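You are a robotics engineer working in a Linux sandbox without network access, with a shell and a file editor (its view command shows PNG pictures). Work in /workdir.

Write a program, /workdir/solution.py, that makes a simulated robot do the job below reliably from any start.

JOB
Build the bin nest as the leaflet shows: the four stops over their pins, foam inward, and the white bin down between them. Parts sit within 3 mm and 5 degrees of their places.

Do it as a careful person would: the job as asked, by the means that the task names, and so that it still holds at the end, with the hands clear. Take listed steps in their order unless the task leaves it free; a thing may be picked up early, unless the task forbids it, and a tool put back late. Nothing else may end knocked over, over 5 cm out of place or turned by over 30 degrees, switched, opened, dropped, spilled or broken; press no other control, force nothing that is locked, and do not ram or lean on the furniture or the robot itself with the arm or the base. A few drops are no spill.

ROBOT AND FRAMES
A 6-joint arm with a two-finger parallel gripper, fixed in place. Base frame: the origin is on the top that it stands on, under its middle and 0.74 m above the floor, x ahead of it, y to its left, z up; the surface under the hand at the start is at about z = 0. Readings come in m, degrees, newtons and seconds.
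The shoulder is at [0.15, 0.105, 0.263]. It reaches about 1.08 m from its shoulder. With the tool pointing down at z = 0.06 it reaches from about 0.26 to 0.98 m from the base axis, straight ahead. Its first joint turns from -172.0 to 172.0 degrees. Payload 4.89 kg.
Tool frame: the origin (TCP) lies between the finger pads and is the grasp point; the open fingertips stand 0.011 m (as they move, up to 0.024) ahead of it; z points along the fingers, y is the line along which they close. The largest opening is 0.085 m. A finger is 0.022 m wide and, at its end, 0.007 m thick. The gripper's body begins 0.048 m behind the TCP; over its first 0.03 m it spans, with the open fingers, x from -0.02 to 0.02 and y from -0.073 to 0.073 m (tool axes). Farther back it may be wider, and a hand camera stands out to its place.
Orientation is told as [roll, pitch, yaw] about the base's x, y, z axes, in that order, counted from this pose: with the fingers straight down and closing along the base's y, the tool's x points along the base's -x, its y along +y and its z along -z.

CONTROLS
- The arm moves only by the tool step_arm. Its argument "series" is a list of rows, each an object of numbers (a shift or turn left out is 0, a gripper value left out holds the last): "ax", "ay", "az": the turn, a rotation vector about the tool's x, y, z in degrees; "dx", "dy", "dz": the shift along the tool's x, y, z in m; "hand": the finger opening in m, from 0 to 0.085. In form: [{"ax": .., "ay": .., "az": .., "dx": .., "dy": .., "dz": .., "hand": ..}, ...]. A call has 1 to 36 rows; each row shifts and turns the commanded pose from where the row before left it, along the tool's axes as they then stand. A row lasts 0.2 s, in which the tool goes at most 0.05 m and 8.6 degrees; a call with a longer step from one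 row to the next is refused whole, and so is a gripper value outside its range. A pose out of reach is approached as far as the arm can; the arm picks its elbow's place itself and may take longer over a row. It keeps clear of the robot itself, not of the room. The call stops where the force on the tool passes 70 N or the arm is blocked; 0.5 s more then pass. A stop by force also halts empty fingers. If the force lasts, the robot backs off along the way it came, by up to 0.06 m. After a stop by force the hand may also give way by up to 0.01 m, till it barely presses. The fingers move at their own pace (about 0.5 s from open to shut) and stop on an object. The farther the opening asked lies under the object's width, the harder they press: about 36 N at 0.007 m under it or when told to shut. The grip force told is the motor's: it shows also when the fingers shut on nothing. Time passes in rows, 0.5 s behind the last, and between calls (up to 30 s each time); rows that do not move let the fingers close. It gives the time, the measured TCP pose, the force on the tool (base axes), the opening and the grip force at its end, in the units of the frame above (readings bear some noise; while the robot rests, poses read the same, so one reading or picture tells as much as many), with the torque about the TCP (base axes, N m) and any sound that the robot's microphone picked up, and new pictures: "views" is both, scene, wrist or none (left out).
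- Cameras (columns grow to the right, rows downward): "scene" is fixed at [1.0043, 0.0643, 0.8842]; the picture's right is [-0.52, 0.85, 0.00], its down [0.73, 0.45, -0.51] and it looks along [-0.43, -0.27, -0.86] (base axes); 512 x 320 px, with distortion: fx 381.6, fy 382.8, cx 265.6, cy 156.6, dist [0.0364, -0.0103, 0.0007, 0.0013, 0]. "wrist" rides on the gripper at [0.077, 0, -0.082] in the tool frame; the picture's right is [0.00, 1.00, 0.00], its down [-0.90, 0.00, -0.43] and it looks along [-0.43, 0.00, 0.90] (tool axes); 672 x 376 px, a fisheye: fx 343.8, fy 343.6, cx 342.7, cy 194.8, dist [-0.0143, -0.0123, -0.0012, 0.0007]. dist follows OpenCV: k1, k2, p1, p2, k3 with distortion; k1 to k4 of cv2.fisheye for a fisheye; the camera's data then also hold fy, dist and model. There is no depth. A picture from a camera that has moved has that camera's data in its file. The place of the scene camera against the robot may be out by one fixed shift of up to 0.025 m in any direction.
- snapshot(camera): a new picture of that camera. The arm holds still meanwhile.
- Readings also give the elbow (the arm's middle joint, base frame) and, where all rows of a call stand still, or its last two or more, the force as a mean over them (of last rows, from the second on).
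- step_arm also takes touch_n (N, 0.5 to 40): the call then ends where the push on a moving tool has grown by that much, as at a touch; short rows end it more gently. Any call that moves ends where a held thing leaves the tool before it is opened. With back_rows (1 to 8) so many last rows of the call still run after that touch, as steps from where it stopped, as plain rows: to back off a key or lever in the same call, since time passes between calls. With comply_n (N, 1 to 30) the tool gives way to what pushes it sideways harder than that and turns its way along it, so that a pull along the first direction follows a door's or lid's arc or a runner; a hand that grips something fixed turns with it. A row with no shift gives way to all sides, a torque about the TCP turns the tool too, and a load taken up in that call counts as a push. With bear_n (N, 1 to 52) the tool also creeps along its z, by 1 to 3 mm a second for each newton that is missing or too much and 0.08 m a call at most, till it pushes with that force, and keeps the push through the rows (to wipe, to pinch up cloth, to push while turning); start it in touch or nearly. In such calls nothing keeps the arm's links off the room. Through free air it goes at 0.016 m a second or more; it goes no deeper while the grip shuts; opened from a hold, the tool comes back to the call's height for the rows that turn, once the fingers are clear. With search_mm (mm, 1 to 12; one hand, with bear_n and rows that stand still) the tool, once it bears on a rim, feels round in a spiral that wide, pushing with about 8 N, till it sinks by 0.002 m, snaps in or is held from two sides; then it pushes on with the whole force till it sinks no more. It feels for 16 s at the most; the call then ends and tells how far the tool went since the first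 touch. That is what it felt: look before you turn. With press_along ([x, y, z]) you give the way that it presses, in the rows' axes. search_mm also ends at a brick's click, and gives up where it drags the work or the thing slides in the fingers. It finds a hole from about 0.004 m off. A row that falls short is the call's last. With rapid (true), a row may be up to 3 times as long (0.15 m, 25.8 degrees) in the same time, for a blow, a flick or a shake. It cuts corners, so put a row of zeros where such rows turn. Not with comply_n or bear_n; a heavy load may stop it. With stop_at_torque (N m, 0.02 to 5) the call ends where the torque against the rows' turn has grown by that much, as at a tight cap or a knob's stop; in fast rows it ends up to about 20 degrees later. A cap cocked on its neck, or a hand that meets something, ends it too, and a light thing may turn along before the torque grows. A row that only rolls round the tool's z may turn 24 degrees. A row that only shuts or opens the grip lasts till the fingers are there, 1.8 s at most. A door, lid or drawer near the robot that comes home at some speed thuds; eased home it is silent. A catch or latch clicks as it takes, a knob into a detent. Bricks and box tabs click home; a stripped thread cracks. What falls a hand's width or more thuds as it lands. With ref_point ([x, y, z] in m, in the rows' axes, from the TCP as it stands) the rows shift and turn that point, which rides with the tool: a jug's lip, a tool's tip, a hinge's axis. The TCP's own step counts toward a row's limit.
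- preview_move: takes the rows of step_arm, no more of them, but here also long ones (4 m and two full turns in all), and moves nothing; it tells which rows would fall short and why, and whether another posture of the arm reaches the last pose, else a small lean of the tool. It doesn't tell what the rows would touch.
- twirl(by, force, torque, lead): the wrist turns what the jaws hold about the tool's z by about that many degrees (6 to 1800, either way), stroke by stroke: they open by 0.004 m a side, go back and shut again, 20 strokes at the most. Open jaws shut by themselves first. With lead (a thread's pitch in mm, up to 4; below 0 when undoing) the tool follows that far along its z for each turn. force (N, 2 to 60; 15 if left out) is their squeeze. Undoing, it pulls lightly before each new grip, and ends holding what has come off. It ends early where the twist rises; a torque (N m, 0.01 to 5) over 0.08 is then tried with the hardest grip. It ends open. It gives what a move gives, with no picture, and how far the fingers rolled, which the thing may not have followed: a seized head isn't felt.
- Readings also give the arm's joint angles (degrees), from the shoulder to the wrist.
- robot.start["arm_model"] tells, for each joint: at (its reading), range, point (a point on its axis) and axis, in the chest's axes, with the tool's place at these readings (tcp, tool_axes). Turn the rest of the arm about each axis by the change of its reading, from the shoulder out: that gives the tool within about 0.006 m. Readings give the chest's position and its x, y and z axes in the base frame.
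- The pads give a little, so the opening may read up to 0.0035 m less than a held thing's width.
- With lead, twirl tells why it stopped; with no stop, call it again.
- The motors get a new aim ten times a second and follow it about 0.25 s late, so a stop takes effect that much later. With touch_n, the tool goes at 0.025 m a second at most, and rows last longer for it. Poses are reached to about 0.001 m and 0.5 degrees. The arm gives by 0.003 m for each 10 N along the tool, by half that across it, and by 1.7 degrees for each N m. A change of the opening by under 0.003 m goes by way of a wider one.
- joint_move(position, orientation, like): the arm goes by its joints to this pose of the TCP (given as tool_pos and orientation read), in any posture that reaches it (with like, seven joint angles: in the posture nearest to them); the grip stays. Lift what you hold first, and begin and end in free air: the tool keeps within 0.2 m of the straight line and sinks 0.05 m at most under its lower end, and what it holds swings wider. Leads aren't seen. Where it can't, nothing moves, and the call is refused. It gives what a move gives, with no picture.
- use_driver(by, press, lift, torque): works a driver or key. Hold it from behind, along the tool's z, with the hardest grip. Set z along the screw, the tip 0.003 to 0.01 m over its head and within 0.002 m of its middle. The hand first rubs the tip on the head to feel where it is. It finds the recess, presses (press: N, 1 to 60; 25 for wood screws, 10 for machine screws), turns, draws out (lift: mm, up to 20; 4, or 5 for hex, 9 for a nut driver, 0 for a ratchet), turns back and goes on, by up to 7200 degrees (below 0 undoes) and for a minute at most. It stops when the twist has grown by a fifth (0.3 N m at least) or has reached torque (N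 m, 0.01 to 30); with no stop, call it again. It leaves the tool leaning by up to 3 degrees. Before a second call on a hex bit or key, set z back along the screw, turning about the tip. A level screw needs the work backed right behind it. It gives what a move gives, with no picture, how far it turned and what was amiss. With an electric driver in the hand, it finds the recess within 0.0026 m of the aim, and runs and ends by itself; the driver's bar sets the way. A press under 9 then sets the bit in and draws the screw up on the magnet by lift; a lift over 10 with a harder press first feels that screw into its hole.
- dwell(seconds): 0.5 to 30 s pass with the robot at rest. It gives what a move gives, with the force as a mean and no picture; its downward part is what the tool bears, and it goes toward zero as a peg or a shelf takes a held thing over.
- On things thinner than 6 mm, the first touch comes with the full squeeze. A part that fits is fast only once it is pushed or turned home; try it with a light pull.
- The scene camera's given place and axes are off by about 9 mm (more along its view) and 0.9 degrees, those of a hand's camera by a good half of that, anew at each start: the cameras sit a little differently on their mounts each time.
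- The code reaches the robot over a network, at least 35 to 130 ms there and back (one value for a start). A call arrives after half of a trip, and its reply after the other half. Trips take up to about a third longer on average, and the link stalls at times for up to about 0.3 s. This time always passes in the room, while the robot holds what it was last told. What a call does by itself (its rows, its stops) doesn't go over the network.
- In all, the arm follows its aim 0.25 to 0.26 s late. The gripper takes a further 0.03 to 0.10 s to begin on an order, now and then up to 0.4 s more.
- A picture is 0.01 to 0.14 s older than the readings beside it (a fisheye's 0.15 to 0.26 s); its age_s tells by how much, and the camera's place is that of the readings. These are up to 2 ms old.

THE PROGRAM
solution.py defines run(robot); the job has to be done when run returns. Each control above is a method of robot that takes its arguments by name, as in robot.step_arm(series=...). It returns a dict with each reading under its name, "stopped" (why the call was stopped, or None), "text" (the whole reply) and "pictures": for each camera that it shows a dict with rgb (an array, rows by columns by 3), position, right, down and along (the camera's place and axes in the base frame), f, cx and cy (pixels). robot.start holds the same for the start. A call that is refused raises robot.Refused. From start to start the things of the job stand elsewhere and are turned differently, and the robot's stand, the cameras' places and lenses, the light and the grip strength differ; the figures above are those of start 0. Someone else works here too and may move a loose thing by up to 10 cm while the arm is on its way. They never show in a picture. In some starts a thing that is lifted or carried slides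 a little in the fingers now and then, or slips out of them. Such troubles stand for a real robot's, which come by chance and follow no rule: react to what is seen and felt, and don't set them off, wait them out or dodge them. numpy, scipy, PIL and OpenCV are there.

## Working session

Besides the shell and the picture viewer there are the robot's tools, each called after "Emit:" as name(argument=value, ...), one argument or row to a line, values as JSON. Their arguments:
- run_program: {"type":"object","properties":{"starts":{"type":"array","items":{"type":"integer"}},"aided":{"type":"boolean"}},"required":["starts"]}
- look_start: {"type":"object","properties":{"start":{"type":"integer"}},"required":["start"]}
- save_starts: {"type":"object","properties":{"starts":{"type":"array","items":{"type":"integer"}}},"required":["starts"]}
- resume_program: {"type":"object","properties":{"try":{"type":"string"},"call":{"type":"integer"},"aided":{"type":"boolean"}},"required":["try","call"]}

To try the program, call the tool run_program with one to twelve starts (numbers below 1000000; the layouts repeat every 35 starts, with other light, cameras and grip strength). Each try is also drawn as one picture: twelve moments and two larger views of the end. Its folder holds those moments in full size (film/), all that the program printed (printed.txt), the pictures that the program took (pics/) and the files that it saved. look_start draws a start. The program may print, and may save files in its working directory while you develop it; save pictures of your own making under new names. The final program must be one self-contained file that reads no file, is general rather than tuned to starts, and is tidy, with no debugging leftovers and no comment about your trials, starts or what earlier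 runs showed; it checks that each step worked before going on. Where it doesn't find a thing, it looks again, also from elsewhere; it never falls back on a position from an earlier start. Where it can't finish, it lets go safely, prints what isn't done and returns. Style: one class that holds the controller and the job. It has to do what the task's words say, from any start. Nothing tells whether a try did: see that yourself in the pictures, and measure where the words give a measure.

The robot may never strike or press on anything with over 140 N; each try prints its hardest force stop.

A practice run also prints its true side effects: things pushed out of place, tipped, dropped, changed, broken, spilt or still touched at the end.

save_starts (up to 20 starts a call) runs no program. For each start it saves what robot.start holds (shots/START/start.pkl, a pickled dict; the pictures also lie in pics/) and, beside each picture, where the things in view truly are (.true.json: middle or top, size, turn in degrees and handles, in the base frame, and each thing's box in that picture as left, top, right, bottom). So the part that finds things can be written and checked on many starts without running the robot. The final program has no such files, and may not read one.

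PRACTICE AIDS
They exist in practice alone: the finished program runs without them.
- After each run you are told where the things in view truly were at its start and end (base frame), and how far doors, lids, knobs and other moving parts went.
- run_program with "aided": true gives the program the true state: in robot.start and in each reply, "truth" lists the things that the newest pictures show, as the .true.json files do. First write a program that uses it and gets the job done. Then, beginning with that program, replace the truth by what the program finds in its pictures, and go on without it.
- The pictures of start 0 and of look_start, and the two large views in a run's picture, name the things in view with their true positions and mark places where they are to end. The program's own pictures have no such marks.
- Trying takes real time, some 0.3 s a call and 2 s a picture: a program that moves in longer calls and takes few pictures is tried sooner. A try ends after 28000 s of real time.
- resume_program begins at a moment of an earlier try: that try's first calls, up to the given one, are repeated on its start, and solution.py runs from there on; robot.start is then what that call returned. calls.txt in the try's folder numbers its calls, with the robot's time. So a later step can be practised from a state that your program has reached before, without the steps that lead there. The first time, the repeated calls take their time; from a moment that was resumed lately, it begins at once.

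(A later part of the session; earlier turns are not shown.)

```bash
cd /workdir && cat src/c_arm.py src/z_dev.py rp.py
```

```text
# ---------------------------------------------------------------- the arm and its grips

SHOULDER = np.array([0.06, 0, 0.263])
UPPER_ARM, FOREARM, SIDE_OFFSET, WRIST_LINK, HAND_LENGTH = 0.425, 0.392, 0.134, 0.1, 0.242
# The joints' limits with some room to spare: base, shoulder, elbow and the three of the wrist.
JOINT_RANGES = np.array([(-165, 165), (-90, 107), (6, 160), (-60, 268), (15, 165), (-173.5, 173.5)])
ROBOT_STAND = box(-0.22, 0.165, -0.21, 0.15, 0, 0.105)
BENCH = box(-2, 2, -2, 2, -1, 0)


def fingertip(opening):
    """How far the fingertips stand ahead of the TCP."""
    return 0.024 - 0.013 * (opening / 0.085) ** 2.4


def finger_solids(opening):
    """The fingers and their links in the tool frame, as they stand in the hand camera's view."""
    inner, tip = opening / 2, fingertip(opening)
    parts = ((0.0115, 0.008, 0.0005, -0.045), (0.009, 0.017, -0.013, -0.045), (0.02, 0.028, -0.038, -0.08),
             (0.014, 0.056, -0.046, -0.08))
    return [box(-half, half, side * (inner - 0.0005), side * (inner + out), tip + back, tip + front)
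            for half, out, front, back in parts for side in (-1, 1)]


def hand_balls(opening):
    """Balls (x, y, z, radius) in the tool frame that enclose the fingers, the hand and its camera."""
    inner, tip = opening / 2, fingertip(opening)
    both = np.array([-1, 1])
    groups = [(grid((-0.0075, 0, 0.0075), both * (inner + 0.0037), tip - np.arange(0.0035, 0.04, 0.007)), 0.0037),
              (grid((-0.004, 0.004), both * (inner + 0.010), tip - np.array([0.022, 0.032])), 0.007),
              (grid((-0.008, 0.008), both * (inner + 0.013), [tip - 0.049]), 0.012),
              (grid((0,), both * min(inner + 0.036, 0.058), (-0.045, -0.066)), 0.016),
              (grid((0,), both * 0.026, (-0.068,)), 0.022),
              (grid((0,), (0,), (-0.09, -0.115, -0.145, -0.175)), 0.042),
              (grid((0,), (0,), (-0.21, -0.245, -0.27)), 0.055),
              (grid((0.055, 0.082), both * 0.01, (-0.09,)), 0.022),
              (grid((-0.045,), (0,), (-0.085, -0.105)), 0.022)]
    return np.vstack([np.c_[centres, np.full(len(centres), radius)] for centres, radius in groups])


def placed_balls(pose, balls):
    return np.c_[placed(pose, balls[:, :3]), balls[:, 3]]


def arm_plane(position, axis):
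    """For the tool at this place, pointing along this axis: the arm's own frame and its wrist link's direction."""
    wrist = position - HAND_LENGTH * axis - SHOULDER
    swing = heading(wrist) - np.degrees(np.arcsin(min(SIDE_OFFSET / norm(wrist[:2]), 1)))
    frame = shift(*SHOULDER) @ turn(z=swing)
    link = np.cross(axis, frame[:3, 1])
    return frame, link / norm(link)


def rolled(position, axis, roll):
    """The tool pose at this place, pointing along this axis, with the last joint at this angle."""
    link = arm_plane(position, axis)[1]
    pose = shift(*position)
    pose[:3, :3] = np.c_[-link, np.cross(link, axis), axis]
    return pose @ turn(z=roll)


def posture(tool):
    """How the arm stands for a tool pose: its joints, whether they are in range, and balls around its links."""
    position, axis = tool[:3, 3], tool[:3, 2]
    frame, link = arm_plane(position, axis)
    x, _, z = placed(inv(frame), position - HAND_LENGTH * axis - WRIST_LINK * link)
    bend = np.arccos(np.clip((x * x + z * z - UPPER_ARM ** 2 - FOREARM ** 2) / (2 * UPPER_ARM * FOREARM), -1, 1))
    lean = np.arctan2(x, z) - np.arctan2(FOREARM * np.sin(bend), UPPER_ARM + FOREARM * np.cos(bend))
    joints = np.degrees([np.arctan2(frame[1, 0], frame[0, 0]), lean, bend,
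                         lean + bend + np.arctan2(link[2], link @ frame[:3, 0]), np.arccos(axis @ frame[:3, 1]),
                         np.arctan2(link @ tool[:3, 1], -link @ tool[:3, 0])])
    elbow = UPPER_ARM * np.array([np.sin(lean), 0, np.cos(lean)])
    side = np.array([0, SIDE_OFFSET, 0])
    centres = np.vstack([np.linspace(elbow / 2, elbow, 4) + side, np.linspace(elbow, (x, 0, z), 7),
                         np.linspace(side / 2, side, 2) + (x, 0, z)])
    return SimpleNamespace(bend=joints[2], roll=joints[5], balls=np.c_[placed(frame, centres), [0.06] * len(centres)],
                           in_range=((joints > JOINT_RANGES[:, 0]) & (joints < JOINT_RANGES[:, 1])).all())


def sweep(start, goal, corners=()):
    """Poses from start to goal by way of these corners, in which the last joint never passes its end stop."""
    points = np.array([start[:3, 3], *corners, goal[:3, 3]])
    lengths = np.r_[0, np.cumsum(norm(np.diff(points, axis=0), axis=1) + 1e-9)]
    first, last = posture(start).roll, posture(goal).roll
    count = int(max(lengths[-1] / 0.018, abs(last - first) / 6, norm(goal[:3, 2] - start[:3, 2]) / 0.08)) + 1
    poses = []
    for t in np.arange(count + 1) / count:
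        position = np.array([np.interp(t * lengths[-1], lengths, values) for values in points.T])
        axis = (1 - t) * start[:3, 2] + t * goal[:3, 2]
        poses.append(rolled(position, axis / norm(axis), (1 - t) * first + t * last))
    return poses, lengths[-1]


def tilt(pose):
    """The angle between a tool's fingers and straight down."""
    return np.degrees(np.arccos(np.clip(-pose[2, 2], -1, 1)))


def awkwardness(tool):
    """What speaks against a tool pose, in degrees of tilt; a camera that hangs low counts extra."""
    return tilt(tool) * (1 + tilt(tool) / 90) + 25 * max(-tool[2, 0], 0)


def grips(pinch, width, pitches, backs, cost, flip_cost):
    """The ways to close the fingers on a pinch (a pose with y across the part and z into it)."""
    return [SimpleNamespace(pose=pinch @ turn(y=pitch) @ turn(z=180 * flip) @ shift(z=-back), width=width, back=back,
                            cost=cost + flip * flip_cost + 2000 * (back - backs[0]))
            for pitch, flip, back in product(pitches, (0, 1), backs)]


ALL_ROUND = np.arange(-180, 180, 7.5)
STOP.name, STOP.middle, STOP.key, STOP.entry = 'stop', FOAM_MIDDLE, STOP_HOLES.mean(0), PIN_TOP - PLATE_TOP
STOP.rests, BIN.rests = RESTS, {'upright': RESTS['upright']}
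STOP.grips = (
    grips(shift(-0.010, 0, 0.0155) @ turn(x=180), STOP_WIDTH, ALL_ROUND, (0.0115, 0.0165, 0.0215), 0, 30)
    + grips(shift(-0.0154, 0, 0.020) @ turn(z=90) @ turn(x=180), 0.0265, ALL_ROUND, (0.0115, 0.018), 40, 0))
BIN.name, BIN.middle, BIN.key, BIN.entry = 'bin', np.array([0, 0, BIN_HEIGHT / 2]), np.zeros(3), 0.034
BIN.grips = [grip for way, across in ((0, BIN_WIDTH), (90, BIN_LENGTH), (180, BIN_WIDTH), (270, BIN_LENGTH))
             for grip in grips(turn(z=way) @ shift(0, (across - BIN_WALL) / 2, BIN_HEIGHT - 0.012) @ turn(x=180),
                               BIN_WALL, (0, -10, 10, -25, 25), (0.012,), 0, 0)]
BIN_SEATS = [shift(z=PLATE_TOP) @ turn(z=way) for way in (0, 180)]
# Ways to take a grip: (cost, spare opening, a small turn of the hand that the part follows as the fingers close).
APPROACHES = sorted(((2 * norm(nudge) + cost, spare, nudge)
                     for cost, spare in ((0, 0.026), (9, 0.013))
                     for nudge in product((0, -5, 5, -10, 10), (0,), (0, -4, 4, -8, 8)) if norm(nudge) < 11),
                    key=lambda approach: approach[0])


# ================= development logging only
import pickle, time, traceback, functools
LOG = []
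def _p(T):
    return '(%.4f %.4f %.4f yaw %.1f tilt %.1f)' % (*T[:3, 3], heading(T[:3, 0]), np.degrees(np.arccos(min(1, abs(T[2, 2])))))
def _true(self, kind, pose):
    c = placed(pose, np.array([0, 0, 0.017 if kind is STOP else 0.033]))
    ts = [t for t in (getattr(self, 'truth', None) or []) if kind.name in t['name']]
    if not ts: return ''
    t = min(ts, key=lambda t: norm(c - t['centre']))
    e = (c - t['centre']) * 1000
    sym = 360 if kind is STOP else 180
    return 'ERR %.1f %.1f %.1f yaw %.1f (true tilt %s)' % (*e, (heading(pose[:3, 0]) - t['yaw'] + sym / 2) % sym - sym / 2, t.get('tilt'))
def _wrap(name, after=None, before=None):
    f = getattr(BinNestBuilder, name)
    def g(self, *a, **k):
        if before: before(self, *a, **k)
        t = time.process_time(); r = f(self, *a, **k); self.dt = time.process_time() - t
        if after: after(self, r, *a, **k)
        return r
    setattr(BinNestBuilder, name, g)
def _read(self, r, reply):
    self.reply = reply; self.calls = getattr(self, 'calls', -1) + 1
    if reply.get('pictures'): self.truth = reply.get('truth')
    if reply.get('stopped') and 'as much as was asked' not in reply['stopped']: print('   STOPPED', self.calls, reply['stopped'], reply['contact_force'])
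def _pic(self, view):
    view.n = len(LOG)
    LOG.append(dict(call=self.calls, pic=self.reply['pictures']['wrist'], tool=self.tool, opening=self.opening, truth=self.truth, hand=view.hand, mount=self.mount,
                    plate=self.plate, leaflet=self.leaflet, held=self.held and self.held.kind.name, in_hand=self.in_hand,
                    things=[(t.kind.name, t.pose, t.seated, t.reach) for t in self.things]))
    print(' pic %d call %d t=%.0f tool %s' % (view.n, self.calls, self.reply['time_s'], _p(self.tool)))
def _add(self, r, kind, pose, score, view):
    ok = self.things and self.things[-1].pose is pose
    keep, self.truth = self.truth, LOG[view.n]['truth']
    print('    %s %s pic %d q%.2f d%.2f %s %s %s %s' % ('add' if ok else 'rej', kind.name, view.n, score, norm(pose[:3, 3] - view.pose[:3, 3]), rest_of(kind, pose), _p(pose), 'SEATED' if ok and self.things[-1].seated else '', _true(self, kind, pose)))
    self.truth = keep
_wrap('read', _read); _wrap('picture', _pic); _wrap('add', _add)
_wrap('plan', lambda self, p, thing: print('  plan cost %.0f grip %.0f w%.4f back %.4f open %.3f tool %s roll %.0f -> %s entry %.3f [%.1fs]' % (p.cost, p.grip.cost, p.grip.width, p.grip.back, p.opening, _p(p.tool), posture(p.tool).roll, _p(p.target), p.entry, self.dt)))
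_wrap('measure_fixtures', lambda self, r: print('FIX plate', _p(self.plate), '%.2f' % heading(self.plate[:3, 0]), 'leaflet', _p(self.leaflet), 'mount', (self.mount[:3, 3] * 1000).round(2), turn_of(self.mount).round(2)))
_wrap('grasp', lambda self, r, *a: print('  grasped call %d opening %.4f' % (self.calls, self.opening)))
_wrap('release', lambda self, r: print('  released call %d' % self.calls))
def _settle(self, r, goal, tol, point=np.zeros(3)):
    if tol < 0.001: print('  settle %d calls miss %s ang %.2f' % (self.calls - self.c0, ((placed(self.tool, point) - placed(goal, point)) * 1000).round(2), gap(self.tool, goal)[1]))
_wrap('settle', _settle, lambda self, *a: setattr(self, 'c0', self.calls))
def _follow(self, r, poses, opening=None, touch=None):
    if touch and (r or self.held): print('  TOUCH' if r else '  NOTOUCH', 'call', self.calls, 'off', ((self.tool - poses[-1])[:3, 3] * 1000).round(1), self.reply['contact_force'])
_wrap('follow', _follow)
_fit_held, _calibrate, _fit_plate = fit_held, calibrate, fit_plate
def fit_plate(views, pose, *a):
    p, q = _fit_plate(views, pose, *a)
    print('    plate n%d q%.2f %s change %.1f mm %.2f' % (len(views), q, _p(p), gap(p, pose)[0] * 1000, gap(p, pose)[1]))
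    return p, q
def fit_held(view, thing, tool, in_hand):
    new, score = _fit_held(view, thing, tool, in_hand)
    print('    held q%.2f moved %s turn %s %s' % (score, ((placed(new, thing.key) - placed(in_hand, thing.key)) * 1000).round(2), turn_of(new @ inv(in_hand)).round(1), _true(CUR[0], thing, tool @ new)))
    return new, score
def calibrate(sightings, mount, plate):
    m, p, n = _calibrate(sightings, mount, plate)
    e = np.concatenate([norm(project(v, placed(p, t)) - px, axis=1) for v, t, px in sightings])
    print('CAL tips', [len(s[1]) for s in sightings], 'ok', n, 'median %.2f' % np.median(e))
    return m, p, n
CUR = []
def run(robot):
    b = BinNestBuilder(robot); CUR[:] = [b]; LOG.clear(); t = time.process_time()
    try:
        globals().get('prelude', lambda b: None)(b)
        b.build()
    except Exception:
        print(traceback.format_exc())
    print('END calls %d pics %d t=%.0f cpu %.0f' % (b.calls, len(LOG), b.reply['time_s'], time.process_time() - t))
    for l in LOG: l['pic'] = {k: v for k, v in l['pic'].items() if k != 'rgb'}
    pickle.dump(LOG, open('log.pkl', 'wb'))
import pickle,json,time,sys,glob,os
exec(''.join(open(f).read() for f in sorted(glob.glob('/workdir/src/[a-d]_*.py'))))
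_L={}
def log(run):
    if run not in _L: _L[run]=pickle.load(open(f'/workdir/runs/{run}/log.pkl','rb'))
    return _L[run]
def rgb(run,i):
    fs=sorted(glob.glob(f'/workdir/runs/{run}/pics/*_wrist.png'),key=lambda f:int(os.path.basename(f).split('_')[0]))[-len(log(run)):]
    return cv2.imread(fs[i])[...,::-1].copy()
def getview(run,i):
    l=log(run)[i]; mount=log(run)[-1]['mount']
    v=make_view(dict(l['pic'],rgb=rgb(run,i)),l['hand']@mount,placed_solids(l['tool'],finger_solids(l['opening'])))
    v.hand=l['hand']; v.rgb=rgb(run,i); v.l=l; return v
def builder(run,i):
    l=log(run)[i]; b=BinNestBuilder.__new__(BinNestBuilder); last=log(run)[max(i,5)]
    b.tool,b.opening,b.plate,b.leaflet,b.mount=l['tool'],l['opening'],last['plate'],last['leaflet'],last['mount']
    b.things=[SimpleNamespace(kind=STOP if n=='stop' else BIN,pose=p,seated=s,reach=r,view=None,width=None) for n,p,s,r in l['things']]
    b.held=None; b.dice=np.random.default_rng(0); b.lost_at=[]; b.calibrated=True
    return b
def overlay(v,fits,centre=None,size=160,scale=3,text=''):
    im=cv2.resize(v.rgb,None,fx=scale,fy=scale,interpolation=cv2.INTER_CUBIC)
    im=(255*(im/255.)**0.75).astype(np.uint8)
    cs,_=cv2.findContours(cv2.resize(v.usable,None,fx=scale,fy=scale,interpolation=0).astype(np.uint8),cv2.RETR_LIST,1); cv2.drawContours(im,cs,-1,(0,0,255),1)
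    for kind,pose in fits:
        _,px,_,nr=trace(v,kind,pose)
        if not len(px): continue
        off,st=edge_offsets(v,px,nr,2.5); g=st*np.exp(-(off/1.2)**2)
        for p,s in zip(px,g): cv2.circle(im,tuple(np.round((p+.5)*scale-.5).astype(int).tolist()),1,(int(255*(1-s)),int(255*s),0),-1)
    if centre is not None:
        c=np.clip(np.round(project(v,np.array(centre))).astype(int)-size//2,0,[672-size,376-size])*scale
        im=im[c[1]:c[1]+size*scale,c[0]:c[0]+size*scale]
    return cv2.putText(im.copy(),text,(5,18),0,.55,(255,255,0),1)
def save(ims,cols=3,name='m'):
    while len(ims)%cols: ims.append(ims[0]*0)
    cv2.imwrite(f'/workdir/pics/{name}.png',np.vstack([np.hstack(ims[i:i+cols]) for i in range(0,len(ims),cols)])[...,::-1])
```

```bash
cd /workdir && cat src/d_job.py
```

```text
# ---------------------------------------------------------------- the job

STANDOFF = 0.07  # how far back from a grip the hand takes its last look
CARRY_HEIGHT = 0.05  # low, but such that a stop that slips falls clear of the fingers
CLOSE = 0.32  # the farthest that the camera may be from a thing for an exact fit


class BinNestBuilder:
    """Drives the arm and keeps a model of the bench. A step that doesn't work raises RuntimeError."""

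    def __init__(self, robot):
        self.robot = robot
        self.tool = self.opening = None
        self.read(robot.start)
        camera = camera_pose(robot.start['pictures']['wrist'])
        self.mount = shift(*(camera[:3, 3] - self.tool[:3, 3]) @ camera[:3, :3])
        self.plate = self.leaflet = None
        self.things = []
        self.held = self.in_hand = None
        self.calibrated, self.disturbed, self.lost_at = False, False, []
        self.dice = np.random.default_rng(0)

    # ------------------------------------------------------------ moving

    def read(self, reply):
        self.tool = shift(*reply['tool_pos'])
        self.tool[:3, :3] = Rotation.from_euler('xyz', reply['orientation'], degrees=True).as_matrix()
        self.tool = self.tool @ FINGERS_DOWN
        self.opening = reply['opening']

    def step(self, rows, **options):
        """Runs rows on the arm, and checks that what was held is still there."""
        try:
            reply = self.robot.step_arm(series=rows, **options)
        except self.robot.Refused as refusal:
            raise RuntimeError(f'a move was refused: {refusal}') from refusal
        self.read(reply)
        if self.held:
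            thing = self.held
            thing.pose = self.tool @ self.in_hand
            if self.opening < 0.4 * thing.width or 'left the tool' in (reply['stopped'] or ''):
                self.held, self.lost_at = None, [placed(thing.pose, thing.kind.middle)]
                self.forget(thing)
                raise RuntimeError(f'the {thing.kind.name} slipped out of the fingers')
        return reply

    def follow(self, poses, opening=None, touch=None):
        """Moves through the poses, then sets the opening. With touch (N): goes gently, and tells if it touched."""
        stride = 0.004 if touch else 0.022 if self.held else 0.034
        path = [pose for a, b in zip([self.tool] + poses, poses) for pose in line(a, b, stride, 7)]
        for part in np.array_split(np.array(path), -(-len(path) // 30)):
            changes = [inv(a) @ b for a, b in zip([self.tool, *part], part)]
            rows = [dict(zip(('dx', 'dy', 'dz', 'ax', 'ay', 'az'), np.r_[change[:3, 3], turn_of(change)].tolist()))
                    for change in changes]
            stopped = self.step(rows, **({'touch_n': touch} if touch else {}))['stopped']
            if stopped and touch:
                return True
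            off, angle = gap(self.tool, part[-1])
            if stopped or off > 0.015 or angle > 4:
                raise RuntimeError(f'the arm fell short: {stopped or "it did not follow"}')
        if opening is not None and abs(opening - self.opening) > 0.003:
            self.step([{'hand': opening}])
        return False

    def settle(self, goal, tolerance, point=np.zeros(3)):
        """Corrects the arm's own error until this point of the tool stands over its place at the goal."""
        for _ in range(10):
            miss = placed(self.tool, point) - placed(goal, point)
            if norm(miss[:2]) < tolerance and abs(miss[2]) < 0.0012 and gap(self.tool, goal)[1] < 0.7:
                return
            self.follow([goal])

    def travel(self, goal, opening=None):
        """Goes to the goal clear of everything. What is held stays low and goes round things where it can."""
        balls, detours = hand_balls(self.opening), [()]
        solids = self.obstacles(0.015, self.held) + swollen([BENCH], CARRY_HEIGHT if self.held else BIN_HEIGHT + 0.02)
        if self.held:
            hull = placed(self.in_hand, self.held.kind.hull)
            balls = np.vstack([balls, np.c_[hull, np.zeros(len(hull))]])
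            height = (self.tool[2, 3] + goal[2, 3]) / 2
            detours += placed(self.plate, grid((-0.15, 0, 0.15), (-0.14, 0, 0.14), (height,)))[:, None].tolist()
        routes = []
        for corners in detours:
            poses, length = sweep(self.tool, goal, corners)
            rise = rise_over(np.array([np.vstack([placed_balls(pose, balls), posture(pose).balls])
                                       for pose in poses]), solids)
            rise = np.max([rise, np.r_[rise[1:], 0], np.r_[0, rise[:-1]]], axis=0)
            rise = np.minimum(np.maximum.accumulate(rise), np.maximum.accumulate(rise[::-1])[::-1])
            poses = [shift(z=up) @ pose for up, pose in zip(rise, poses)]
            if all(posture(pose).in_range for pose in poses[1:]):
                routes.append((length + 6 * rise.max(), poses))
        if not routes:
            raise RuntimeError('there is no clear way to go')
        self.follow(min(routes, key=lambda route: route[0])[1] + [goal], opening)

    # ------------------------------------------------------------ the model of the bench

    def count(self, kind, seated=False):
        return sum(thing.kind is kind and thing.seated >= seated for thing in self.things)

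    def forget(self, thing):
        self.things = [other for other in self.things if other is not thing]

    def seats(self, kind):
        return [self.plate @ seat for seat in (SEATS if kind is STOP else BIN_SEATS)]

    def floor(self, point):
        """The height of the bench or the plate under this point."""
        return PLATE_TOP if distance(placed(inv(self.plate), point * [1, 1, 0]), PLATE.solids) <= 0 else 0.0

    def solids_of(self, things, without=None):
        return [solid for thing in things if thing is not without
                for solid in placed_solids(thing.pose, thing.kind.solids)]

    def furniture(self):
        """What the arm always keeps well away from: its own stand, the leaflet and the room behind that."""
        behind = placed(inv(self.plate), self.leaflet[:3, 3])
        way = 90 * round(heading(behind) / 90)
        back = placed(turn(z=-way), behind)[0] + 0.11
        return ([ROBOT_STAND] + placed_solids(self.leaflet, LEAFLET.solids)
                + placed_solids(self.plate @ turn(z=way), [box(back, back + 1, -2, 2, 0, 2)]))

    def obstacles(self, margin, without=None):
        fixed = [BENCH] + placed_solids(self.plate, PLATE.solids + PIN_SOLIDS)
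        return (swollen(self.furniture(), 0.012) + swollen(fixed, margin)
                + swollen(self.solids_of(self.things, without), margin + 0.002))

    def is_free(self, tool, opening, solids, backs=(0, STANDOFF / 2, STANDOFF)):
        """Whether the arm reaches this pose and those behind it with ease, and touches nothing there."""
        balls = hand_balls(opening)
        for back in backs:
            pose = tool @ shift(z=-back)
            arm = posture(pose)
            if not arm.in_range or arm.bend < 22 or abs(arm.roll) > 172.5:
                return False
            if clearance(np.vstack([placed_balls(pose, balls), arm.balls]), solids) < 0:
                return False
        return True

    # ------------------------------------------------------------ seeing

    def picture(self):
        picture = self.step([{'dx': 0.0}] * 3, views='wrist')['pictures']['wrist']
        hand = camera_pose(picture)
        hand[:3, 3] = self.tool[:3, 3]
        view = make_view(picture, hand @ self.mount, placed_solids(self.tool, finger_solids(self.opening)))
        view.hand = hand
        return view

    def hover_over(self, point, height, roll=None, lean=0):
        """Takes the hand camera to where it looks at this point, if it can with the last joint near this roll."""
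        roll = posture(self.tool).roll if roll is None else roll
        solids, options = self.obstacles(0.02), []
        for yaw, pitch in product(range(0, 360, 15), (lean, 20, -20, -40)):
            pose = shift(*point) @ turn(z=yaw) @ FINGERS_DOWN @ turn(y=pitch) @ shift(0.33 * height - 0.05, 0, -height)
            options.append((abs(posture(pose).roll - roll) + 8 * abs(pitch - lean), pose))
        for _, pose in sorted(options, key=lambda option: option[0]):
            if self.is_free(pose, 0.085, solids, backs=(0,)):
                return self.travel(pose, 0.085)
        raise RuntimeError('the camera cannot get there')

    def look(self):
        view = self.picture()
        self.update(view)
        return view

    def update(self, view):
        """Checks the things that a view should show, and adds those that are new in it."""
        eye = view.pose[:3, 3]
        blank_out(view, swollen(self.furniture()[:-1], 0.003))
        for thing in [thing for thing in self.things if not thing.seated]:
            middle = placed(thing.pose, thing.kind.middle)
            shown = in_view(view, placed(thing.pose, thing.kind.hull), self.solids_of(self.things, thing)).mean()
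            if shown > 0.7 and norm(middle - eye) < np.clip(thing.reach, CLOSE, 0.45):
                pose, score = fit_lying(view, thing.kind, [thing.pose], self.floor(middle))
                self.forget(thing)
                if score > 0.55:
                    self.add(thing.kind, pose, score, view)
        if not self.count(BIN):
            pose, score = scan([view], BIN_PROBES, eye, 0.4, 0.004, range(0, 90, 4))
            if score > 0.4:
                self.add(BIN, *fit_bin(view, pose, self.floor(pose[:3, 3])), view)
        for spot in foam_spots(view):
            known = [ground(view, project(view, placed(thing.pose, FOAM_MIDDLE)), spot[2])
                     for thing in self.things if thing.kind is STOP]
            if norm(spot - eye) < 0.5 and all(norm(spot - place) > 0.024 for place in known):
                self.add(STOP, *fit_stop(view, spot, self.floor(spot)), view)

    def add(self, kind, pose, score, view):
        """Takes a fit into the model if the view bears it out and its place isn't taken."""
        middle = placed(pose, kind.middle)
        if score < 0.42 or distance(middle, self.solids_of(self.things)) < 0.006:
            return
        reach = norm(middle - view.pose[:3, 3]) if score > 0.5 else np.inf
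        gaps = [gap(pose, seat) for seat in self.seats(kind)]
        seated = reach < CLOSE and any(off < 0.0028 and angle < 4 for off, angle in gaps)
        self.things.append(SimpleNamespace(kind=kind, pose=pose, view=view, reach=reach, seated=seated, width=None))

    def look_again(self, thing):
        """Gives the thing as a new picture shows it."""
        view, middle = self.look(), placed(thing.pose, thing.kind.middle)
        for other in self.things:
            same = other.kind is thing.kind and norm(placed(other.pose, other.kind.middle) - middle) < 0.025
            if same and other.view is view:
                return other
        self.forget(thing)
        self.lost_at = [middle]
        raise RuntimeError(f'the {thing.kind.name} is not where it was')

    def find_fixtures(self):
        """Finds the plate and the leaflet roughly, in the scene camera."""
        picture = self.robot.start['pictures']['scene']
        self.follow([shift(z=max(0.33 - self.tool[2, 3], 0)) @ self.tool])
        for attempt in range(4):
            view = make_view(picture, camera_pose(picture))
            self.plate, plate_score = scan([view], PLATE_PROBES, (0.2, 0), 0.9, 0.008, range(0, 180, 5))
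            self.leaflet, leaflet_score = scan([view], LEAFLET_PROBES, self.plate[:2, 3], 0.55, 0.008, range(0, 360, 4))
            if plate_score > 0.7 and leaflet_score > 0.4:
                return
            outward = (self.tool[:3, 3] - SHOULDER) * [1, 1, 0]
            aside = outward * (0.3 / norm(outward) - 1) + [0, 0, 0.04]
            self.follow([shift(*aside) @ self.tool])
            picture = self.step([{'dx': 0.0}] * 3, views='scene')['pictures']['scene']
        raise RuntimeError('the plate and the leaflet are not to be seen')

    def circle_plate(self, view):
        """Finds the plate in a view from above, then takes views of it from four sides."""
        rough, score = scan([view], PLATE_PROBES, self.plate[:2, 3], 0.14, 0.004, range(0, 180, 3))
        if score < 0.55:
            raise RuntimeError('the hand camera does not find the plate')
        if not self.calibrated:
            self.leaflet = shift(*(rough - self.plate)[:3, 3]) @ self.leaflet
        self.plate = fit_plate([view], rough)[0]
        views, side = [], np.sign(posture(self.tool).roll) or 1
        for x, roll, lean in ((0.1, 135, 0), (-0.1, 45, 18), (0.1, -45, 18), (-0.1, -135, 0)):
            self.hover_over(placed(self.plate, np.array([x, 0, PLATE_TOP])), 0.17, side * roll, lean)
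            views.append(self.picture())
        return views

    def measure_fixtures(self):
        """Measures the plate by its pins, which also tells how the hand camera sits, and then the leaflet."""
        over = self.plate[:3, 3] + 0.06 * self.tool[:3, 0] - self.tool[:3, 3]
        self.follow([shift(*over[:2]) @ self.tool])
        first = self.picture()
        views = [first] + self.circle_plate(first)
        sightings = [sighting for sighting in (sight_pins(view, self.plate) for view in views) if sighting]
        mount, plate, explained = calibrate(sightings, self.mount, self.plate) if sightings else (None, None, 0)
        if explained < 18:
            raise RuntimeError('the pins are not clearly seen')
        self.mount, self.plate, self.calibrated = mount, plate, True
        for view in views:
            view.pose = view.hand @ self.mount
        self.leaflet = fit_leaflet(views, self.leaflet)
        for view in views[1:]:
            self.update(view)

    def inspect(self):
        """Looks over the nest: whether the plate is still in its place, and what sits on it."""
        self.hover_over(placed(self.plate, np.array([0, 0, PLATE_TOP])), 0.165, lean=20)
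        views = [self.picture()]
        plate, score = fit_plate(views, self.plate, FIXED_LEVEL)
        off, angle = gap(plate, self.plate)
        if score < 0.35 or off > 0.0012 or angle > 0.6:
            views = self.circle_plate(views[0])
            self.plate, self.things = fit_plate(views, self.plate, FIXED_LEVEL)[0], []
        for thing in self.things:
            if thing.seated:
                thing.seated, thing.reach = False, np.inf
        for view in views:
            self.update(view)
        self.disturbed = False

    def search(self):
        """Looks over the bench, each time from other sides, until the four stops and the bin are known."""
        places = [placed(self.plate, np.array([x, y, 0])) for y in (0, -0.16, 0.16) for x in (-0.3, 0.3, 0)]
        for place in self.lost_at + places:
            if self.count(STOP) >= 4 and self.count(BIN):
                break
            try:
                self.hover_over(place * [1, 1, 0], 0.17, posture(self.tool).roll + self.dice.uniform(-70, 70))
            except RuntimeError:
                continue
            self.look()
        self.lost_at = []

    # ------------------------------------------------------------ handling

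    def targets(self, thing):
        """Where a thing may go next, as (cost, pose, entry depth): its seat, or a spot on the way to standing."""
        kind, rest = thing.kind, rest_of(thing.kind, thing.pose)
        loose = self.solids_of([other for other in self.things if kind is STOP or not other.seated], thing)
        targets = [(0, seat, kind.entry) for seat in self.seats(kind) if rest == 'upright']
        if kind is STOP:
            spots = [(0, 0), *product((-0.088, 0.088), (-0.08, 0.08))]
            rests = ((100, NEXT_REST.get(rest, rest)), (400, rest))
            for (x, y), (cost, way) in product(spots, rests):
                pose = shift(z=PLATE_TOP) @ rest_pose(way)
                targets += [(cost, self.plate @ shift(x, y) @ turn(z=yaw) @ pose, 0) for yaw in range(0, 360, 20)]
        return [(cost + 20 * gap(pose, thing.pose)[0], pose, entry) for cost, pose, entry in targets
                if distance(placed(pose, kind.hull), loose).min() > 0.003]

    def plan(self, thing):
        """Chooses a grip and a target such that the hand fits at both ends."""
        solids = self.obstacles(0.002, thing)
        with_thing = solids + swollen(self.solids_of([thing]), 0.001)
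        targets, roll, best = self.targets(thing), posture(self.tool).roll, None
        least = min([cost for cost, _, _ in targets], default=0)
        options = [(grip.cost + awkwardness(thing.pose @ grip.pose), grip) for grip in thing.kind.grips
                   if tilt(thing.pose @ grip.pose) < 70]
        for grip_cost, grip in sorted(options, key=lambda option: option[0]):
            if best and grip_cost + least > best.cost:
                break
            for approach_cost, spare, nudge in APPROACHES:
                tool = thing.pose @ grip.pose @ about((0, 0, grip.back), turn(*nudge))
                if self.is_free(tool, grip.width + spare, with_thing) and self.is_free(tool, grip.width, solids, (0,)):
                    break
            else:
                continue
            grasp_roll = posture(tool).roll
            ends = [(cost + awkwardness(pose @ grip.pose) + 0.03 * abs(posture(pose @ grip.pose).roll - grasp_roll),
                     pose, entry) for cost, pose, entry in targets if tilt(pose @ grip.pose) < 70]
            for end_cost, pose, entry in sorted(ends, key=lambda end: end[0]):
                cost = grip_cost + approach_cost + 0.03 * abs(grasp_roll - roll) + end_cost
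                if best and cost > best.cost:
                    break
                if self.is_free(pose @ grip.pose, grip.width + 0.01, solids):
                    best = SimpleNamespace(cost=cost, grip=grip, tool=tool, opening=grip.width + spare,
                                           target=pose, entry=entry)
        if not best:
            thing.reach = np.inf
            raise RuntimeError(f'the hand finds no way to take the {thing.kind.name}')
        return best

    def approach(self, thing):
        """Brings the hand before the thing, till a new picture leaves the plan as it is. Gives both."""
        plan = self.plan(thing)
        for _ in range(4):
            self.travel(plan.tool @ shift(z=-STANDOFF), plan.opening)
            thing = self.look_again(thing)
            plan = self.plan(thing)
            off, angle = gap(self.tool, plan.tool @ shift(z=-STANDOFF))
            if off < 0.015 and angle < 12:
                return thing, plan
        raise RuntimeError(f'the pictures of the {thing.kind.name} disagree')

    def grasp(self, thing, plan):
        self.disturbed = True
        self.follow([plan.tool @ shift(z=-0.045)], plan.opening)
        self.settle(plan.tool @ shift(z=-0.045), 0.001)
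        if self.follow([plan.tool], touch=6):
            thing.reach = np.inf
            raise RuntimeError(f'the fingers met something on their way to the {thing.kind.name}')
        self.settle(plan.tool, 0.001)
        self.step([{'hand': 0.0}])
        if abs(self.opening - plan.grip.width) > 0.004:
            thing.reach = np.inf
            self.step([{'hand': plan.opening}])
            raise RuntimeError(f'the fingers did not close on the {thing.kind.name}')
        self.held, self.in_hand, thing.width = thing, inv(plan.grip.pose), plan.grip.width
        self.follow([shift(z=0.018) @ self.tool])

    def measure_held(self):
        """Brings the held thing's pose in the hand up to date."""
        in_hand, score = fit_held(self.picture(), self.held.kind, self.tool, self.in_hand)
        if score > 0.35:
            self.in_hand = in_hand

    def set_down(self, target, entry):
        """Carries the held thing to the target and lowers it until it is felt to be all the way down."""
        self.measure_held()
        self.travel(shift(z=max(entry + 0.015, CARRY_HEIGHT - PLATE_TOP)) @ target @ inv(self.in_hand))
        for attempt in range(5):
            self.measure_held()
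            goal = shift(*self.dice.uniform(-1, 1, 2) * 0.0003 * attempt) @ target @ inv(self.in_hand)
            above = shift(z=entry + 0.003) @ goal
            if not self.is_free(above, self.opening, self.obstacles(0, self.held), backs=(0,)):
                break
            if self.follow([shift(z=0.012) @ above, above], touch=6):
                self.follow([shift(z=0.012) @ self.tool])
                continue
            self.settle(above, 0.0004 if entry else 0.002, placed(self.in_hand, self.held.kind.key))
            self.follow([shift(z=-0.004) @ goal], touch=10 if entry else 4)
            if (self.held.pose - target)[2, 3] < 0.005:
                return
            self.follow([shift(z=0.012) @ above])
        raise RuntimeError(f'the {self.held.kind.name} does not go down into its place')

    def release(self):
        thing, self.held = self.held, None
        thing.reach = np.inf
        self.step([{'hand': min(thing.width + 0.012, 0.085)}])
        self.follow([self.tool @ shift(z=-STANDOFF)])

    def recover(self):
        """After a setback: puts down gently whatever is still held, and takes the hand up."""
        try:
            if self.held:
                self.follow([shift(z=-self.held.pose[2, 3] - 0.03) @ self.tool], touch=4)
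                self.release()
            self.follow([self.tool @ shift(z=-0.04)])
        except RuntimeError as setback:
            print(f'Setback: {setback}.')

    # ------------------------------------------------------------ the steps of the leaflet

    def install_one(self, kind):
        """Takes a loose thing of this kind one step on."""
        loose = [thing for thing in self.things if thing.kind is kind and not thing.seated]
        if not loose:
            raise RuntimeError(f'no loose {kind.name} is to be seen')
        thing = min(loose, key=lambda thing: gap(thing.pose, self.tool)[0] + self.dice.uniform(0, 0.3))
        if thing.reach > CLOSE:
            self.hover_over(placed(thing.pose, kind.middle), 0.12)
            thing = self.look_again(thing)
        if not thing.seated:
            thing, plan = self.approach(thing)
        if not thing.seated:
            self.grasp(thing, plan)
            self.set_down(plan.target, plan.entry)
            self.release()

    def undone(self):
        stops = self.count(STOP, seated=True)
        parts = [f'only {stops} of the four stops are on their pins'] if stops < 4 else []
        return parts + ([] if self.count(BIN, seated=True) else ['the bin is not in the nest'])

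    def build(self):
        for _ in range(60):
            try:
                if not self.calibrated:
                    self.find_fixtures()
                    self.measure_fixtures()
                elif self.disturbed:
                    self.inspect()
                elif self.undone():
                    self.search()
                    self.install_one(STOP if self.count(STOP, seated=True) < 4 else BIN)
                else:
                    print('The bin nest is built.')
                    return
            except RuntimeError as setback:
                print(f'Setback: {setback}.')
                self.recover()
        print(f'Not done: {" and ".join(self.undone()) or "the last check"}.')


def run(robot):
    BinNestBuilder(robot).build()
```

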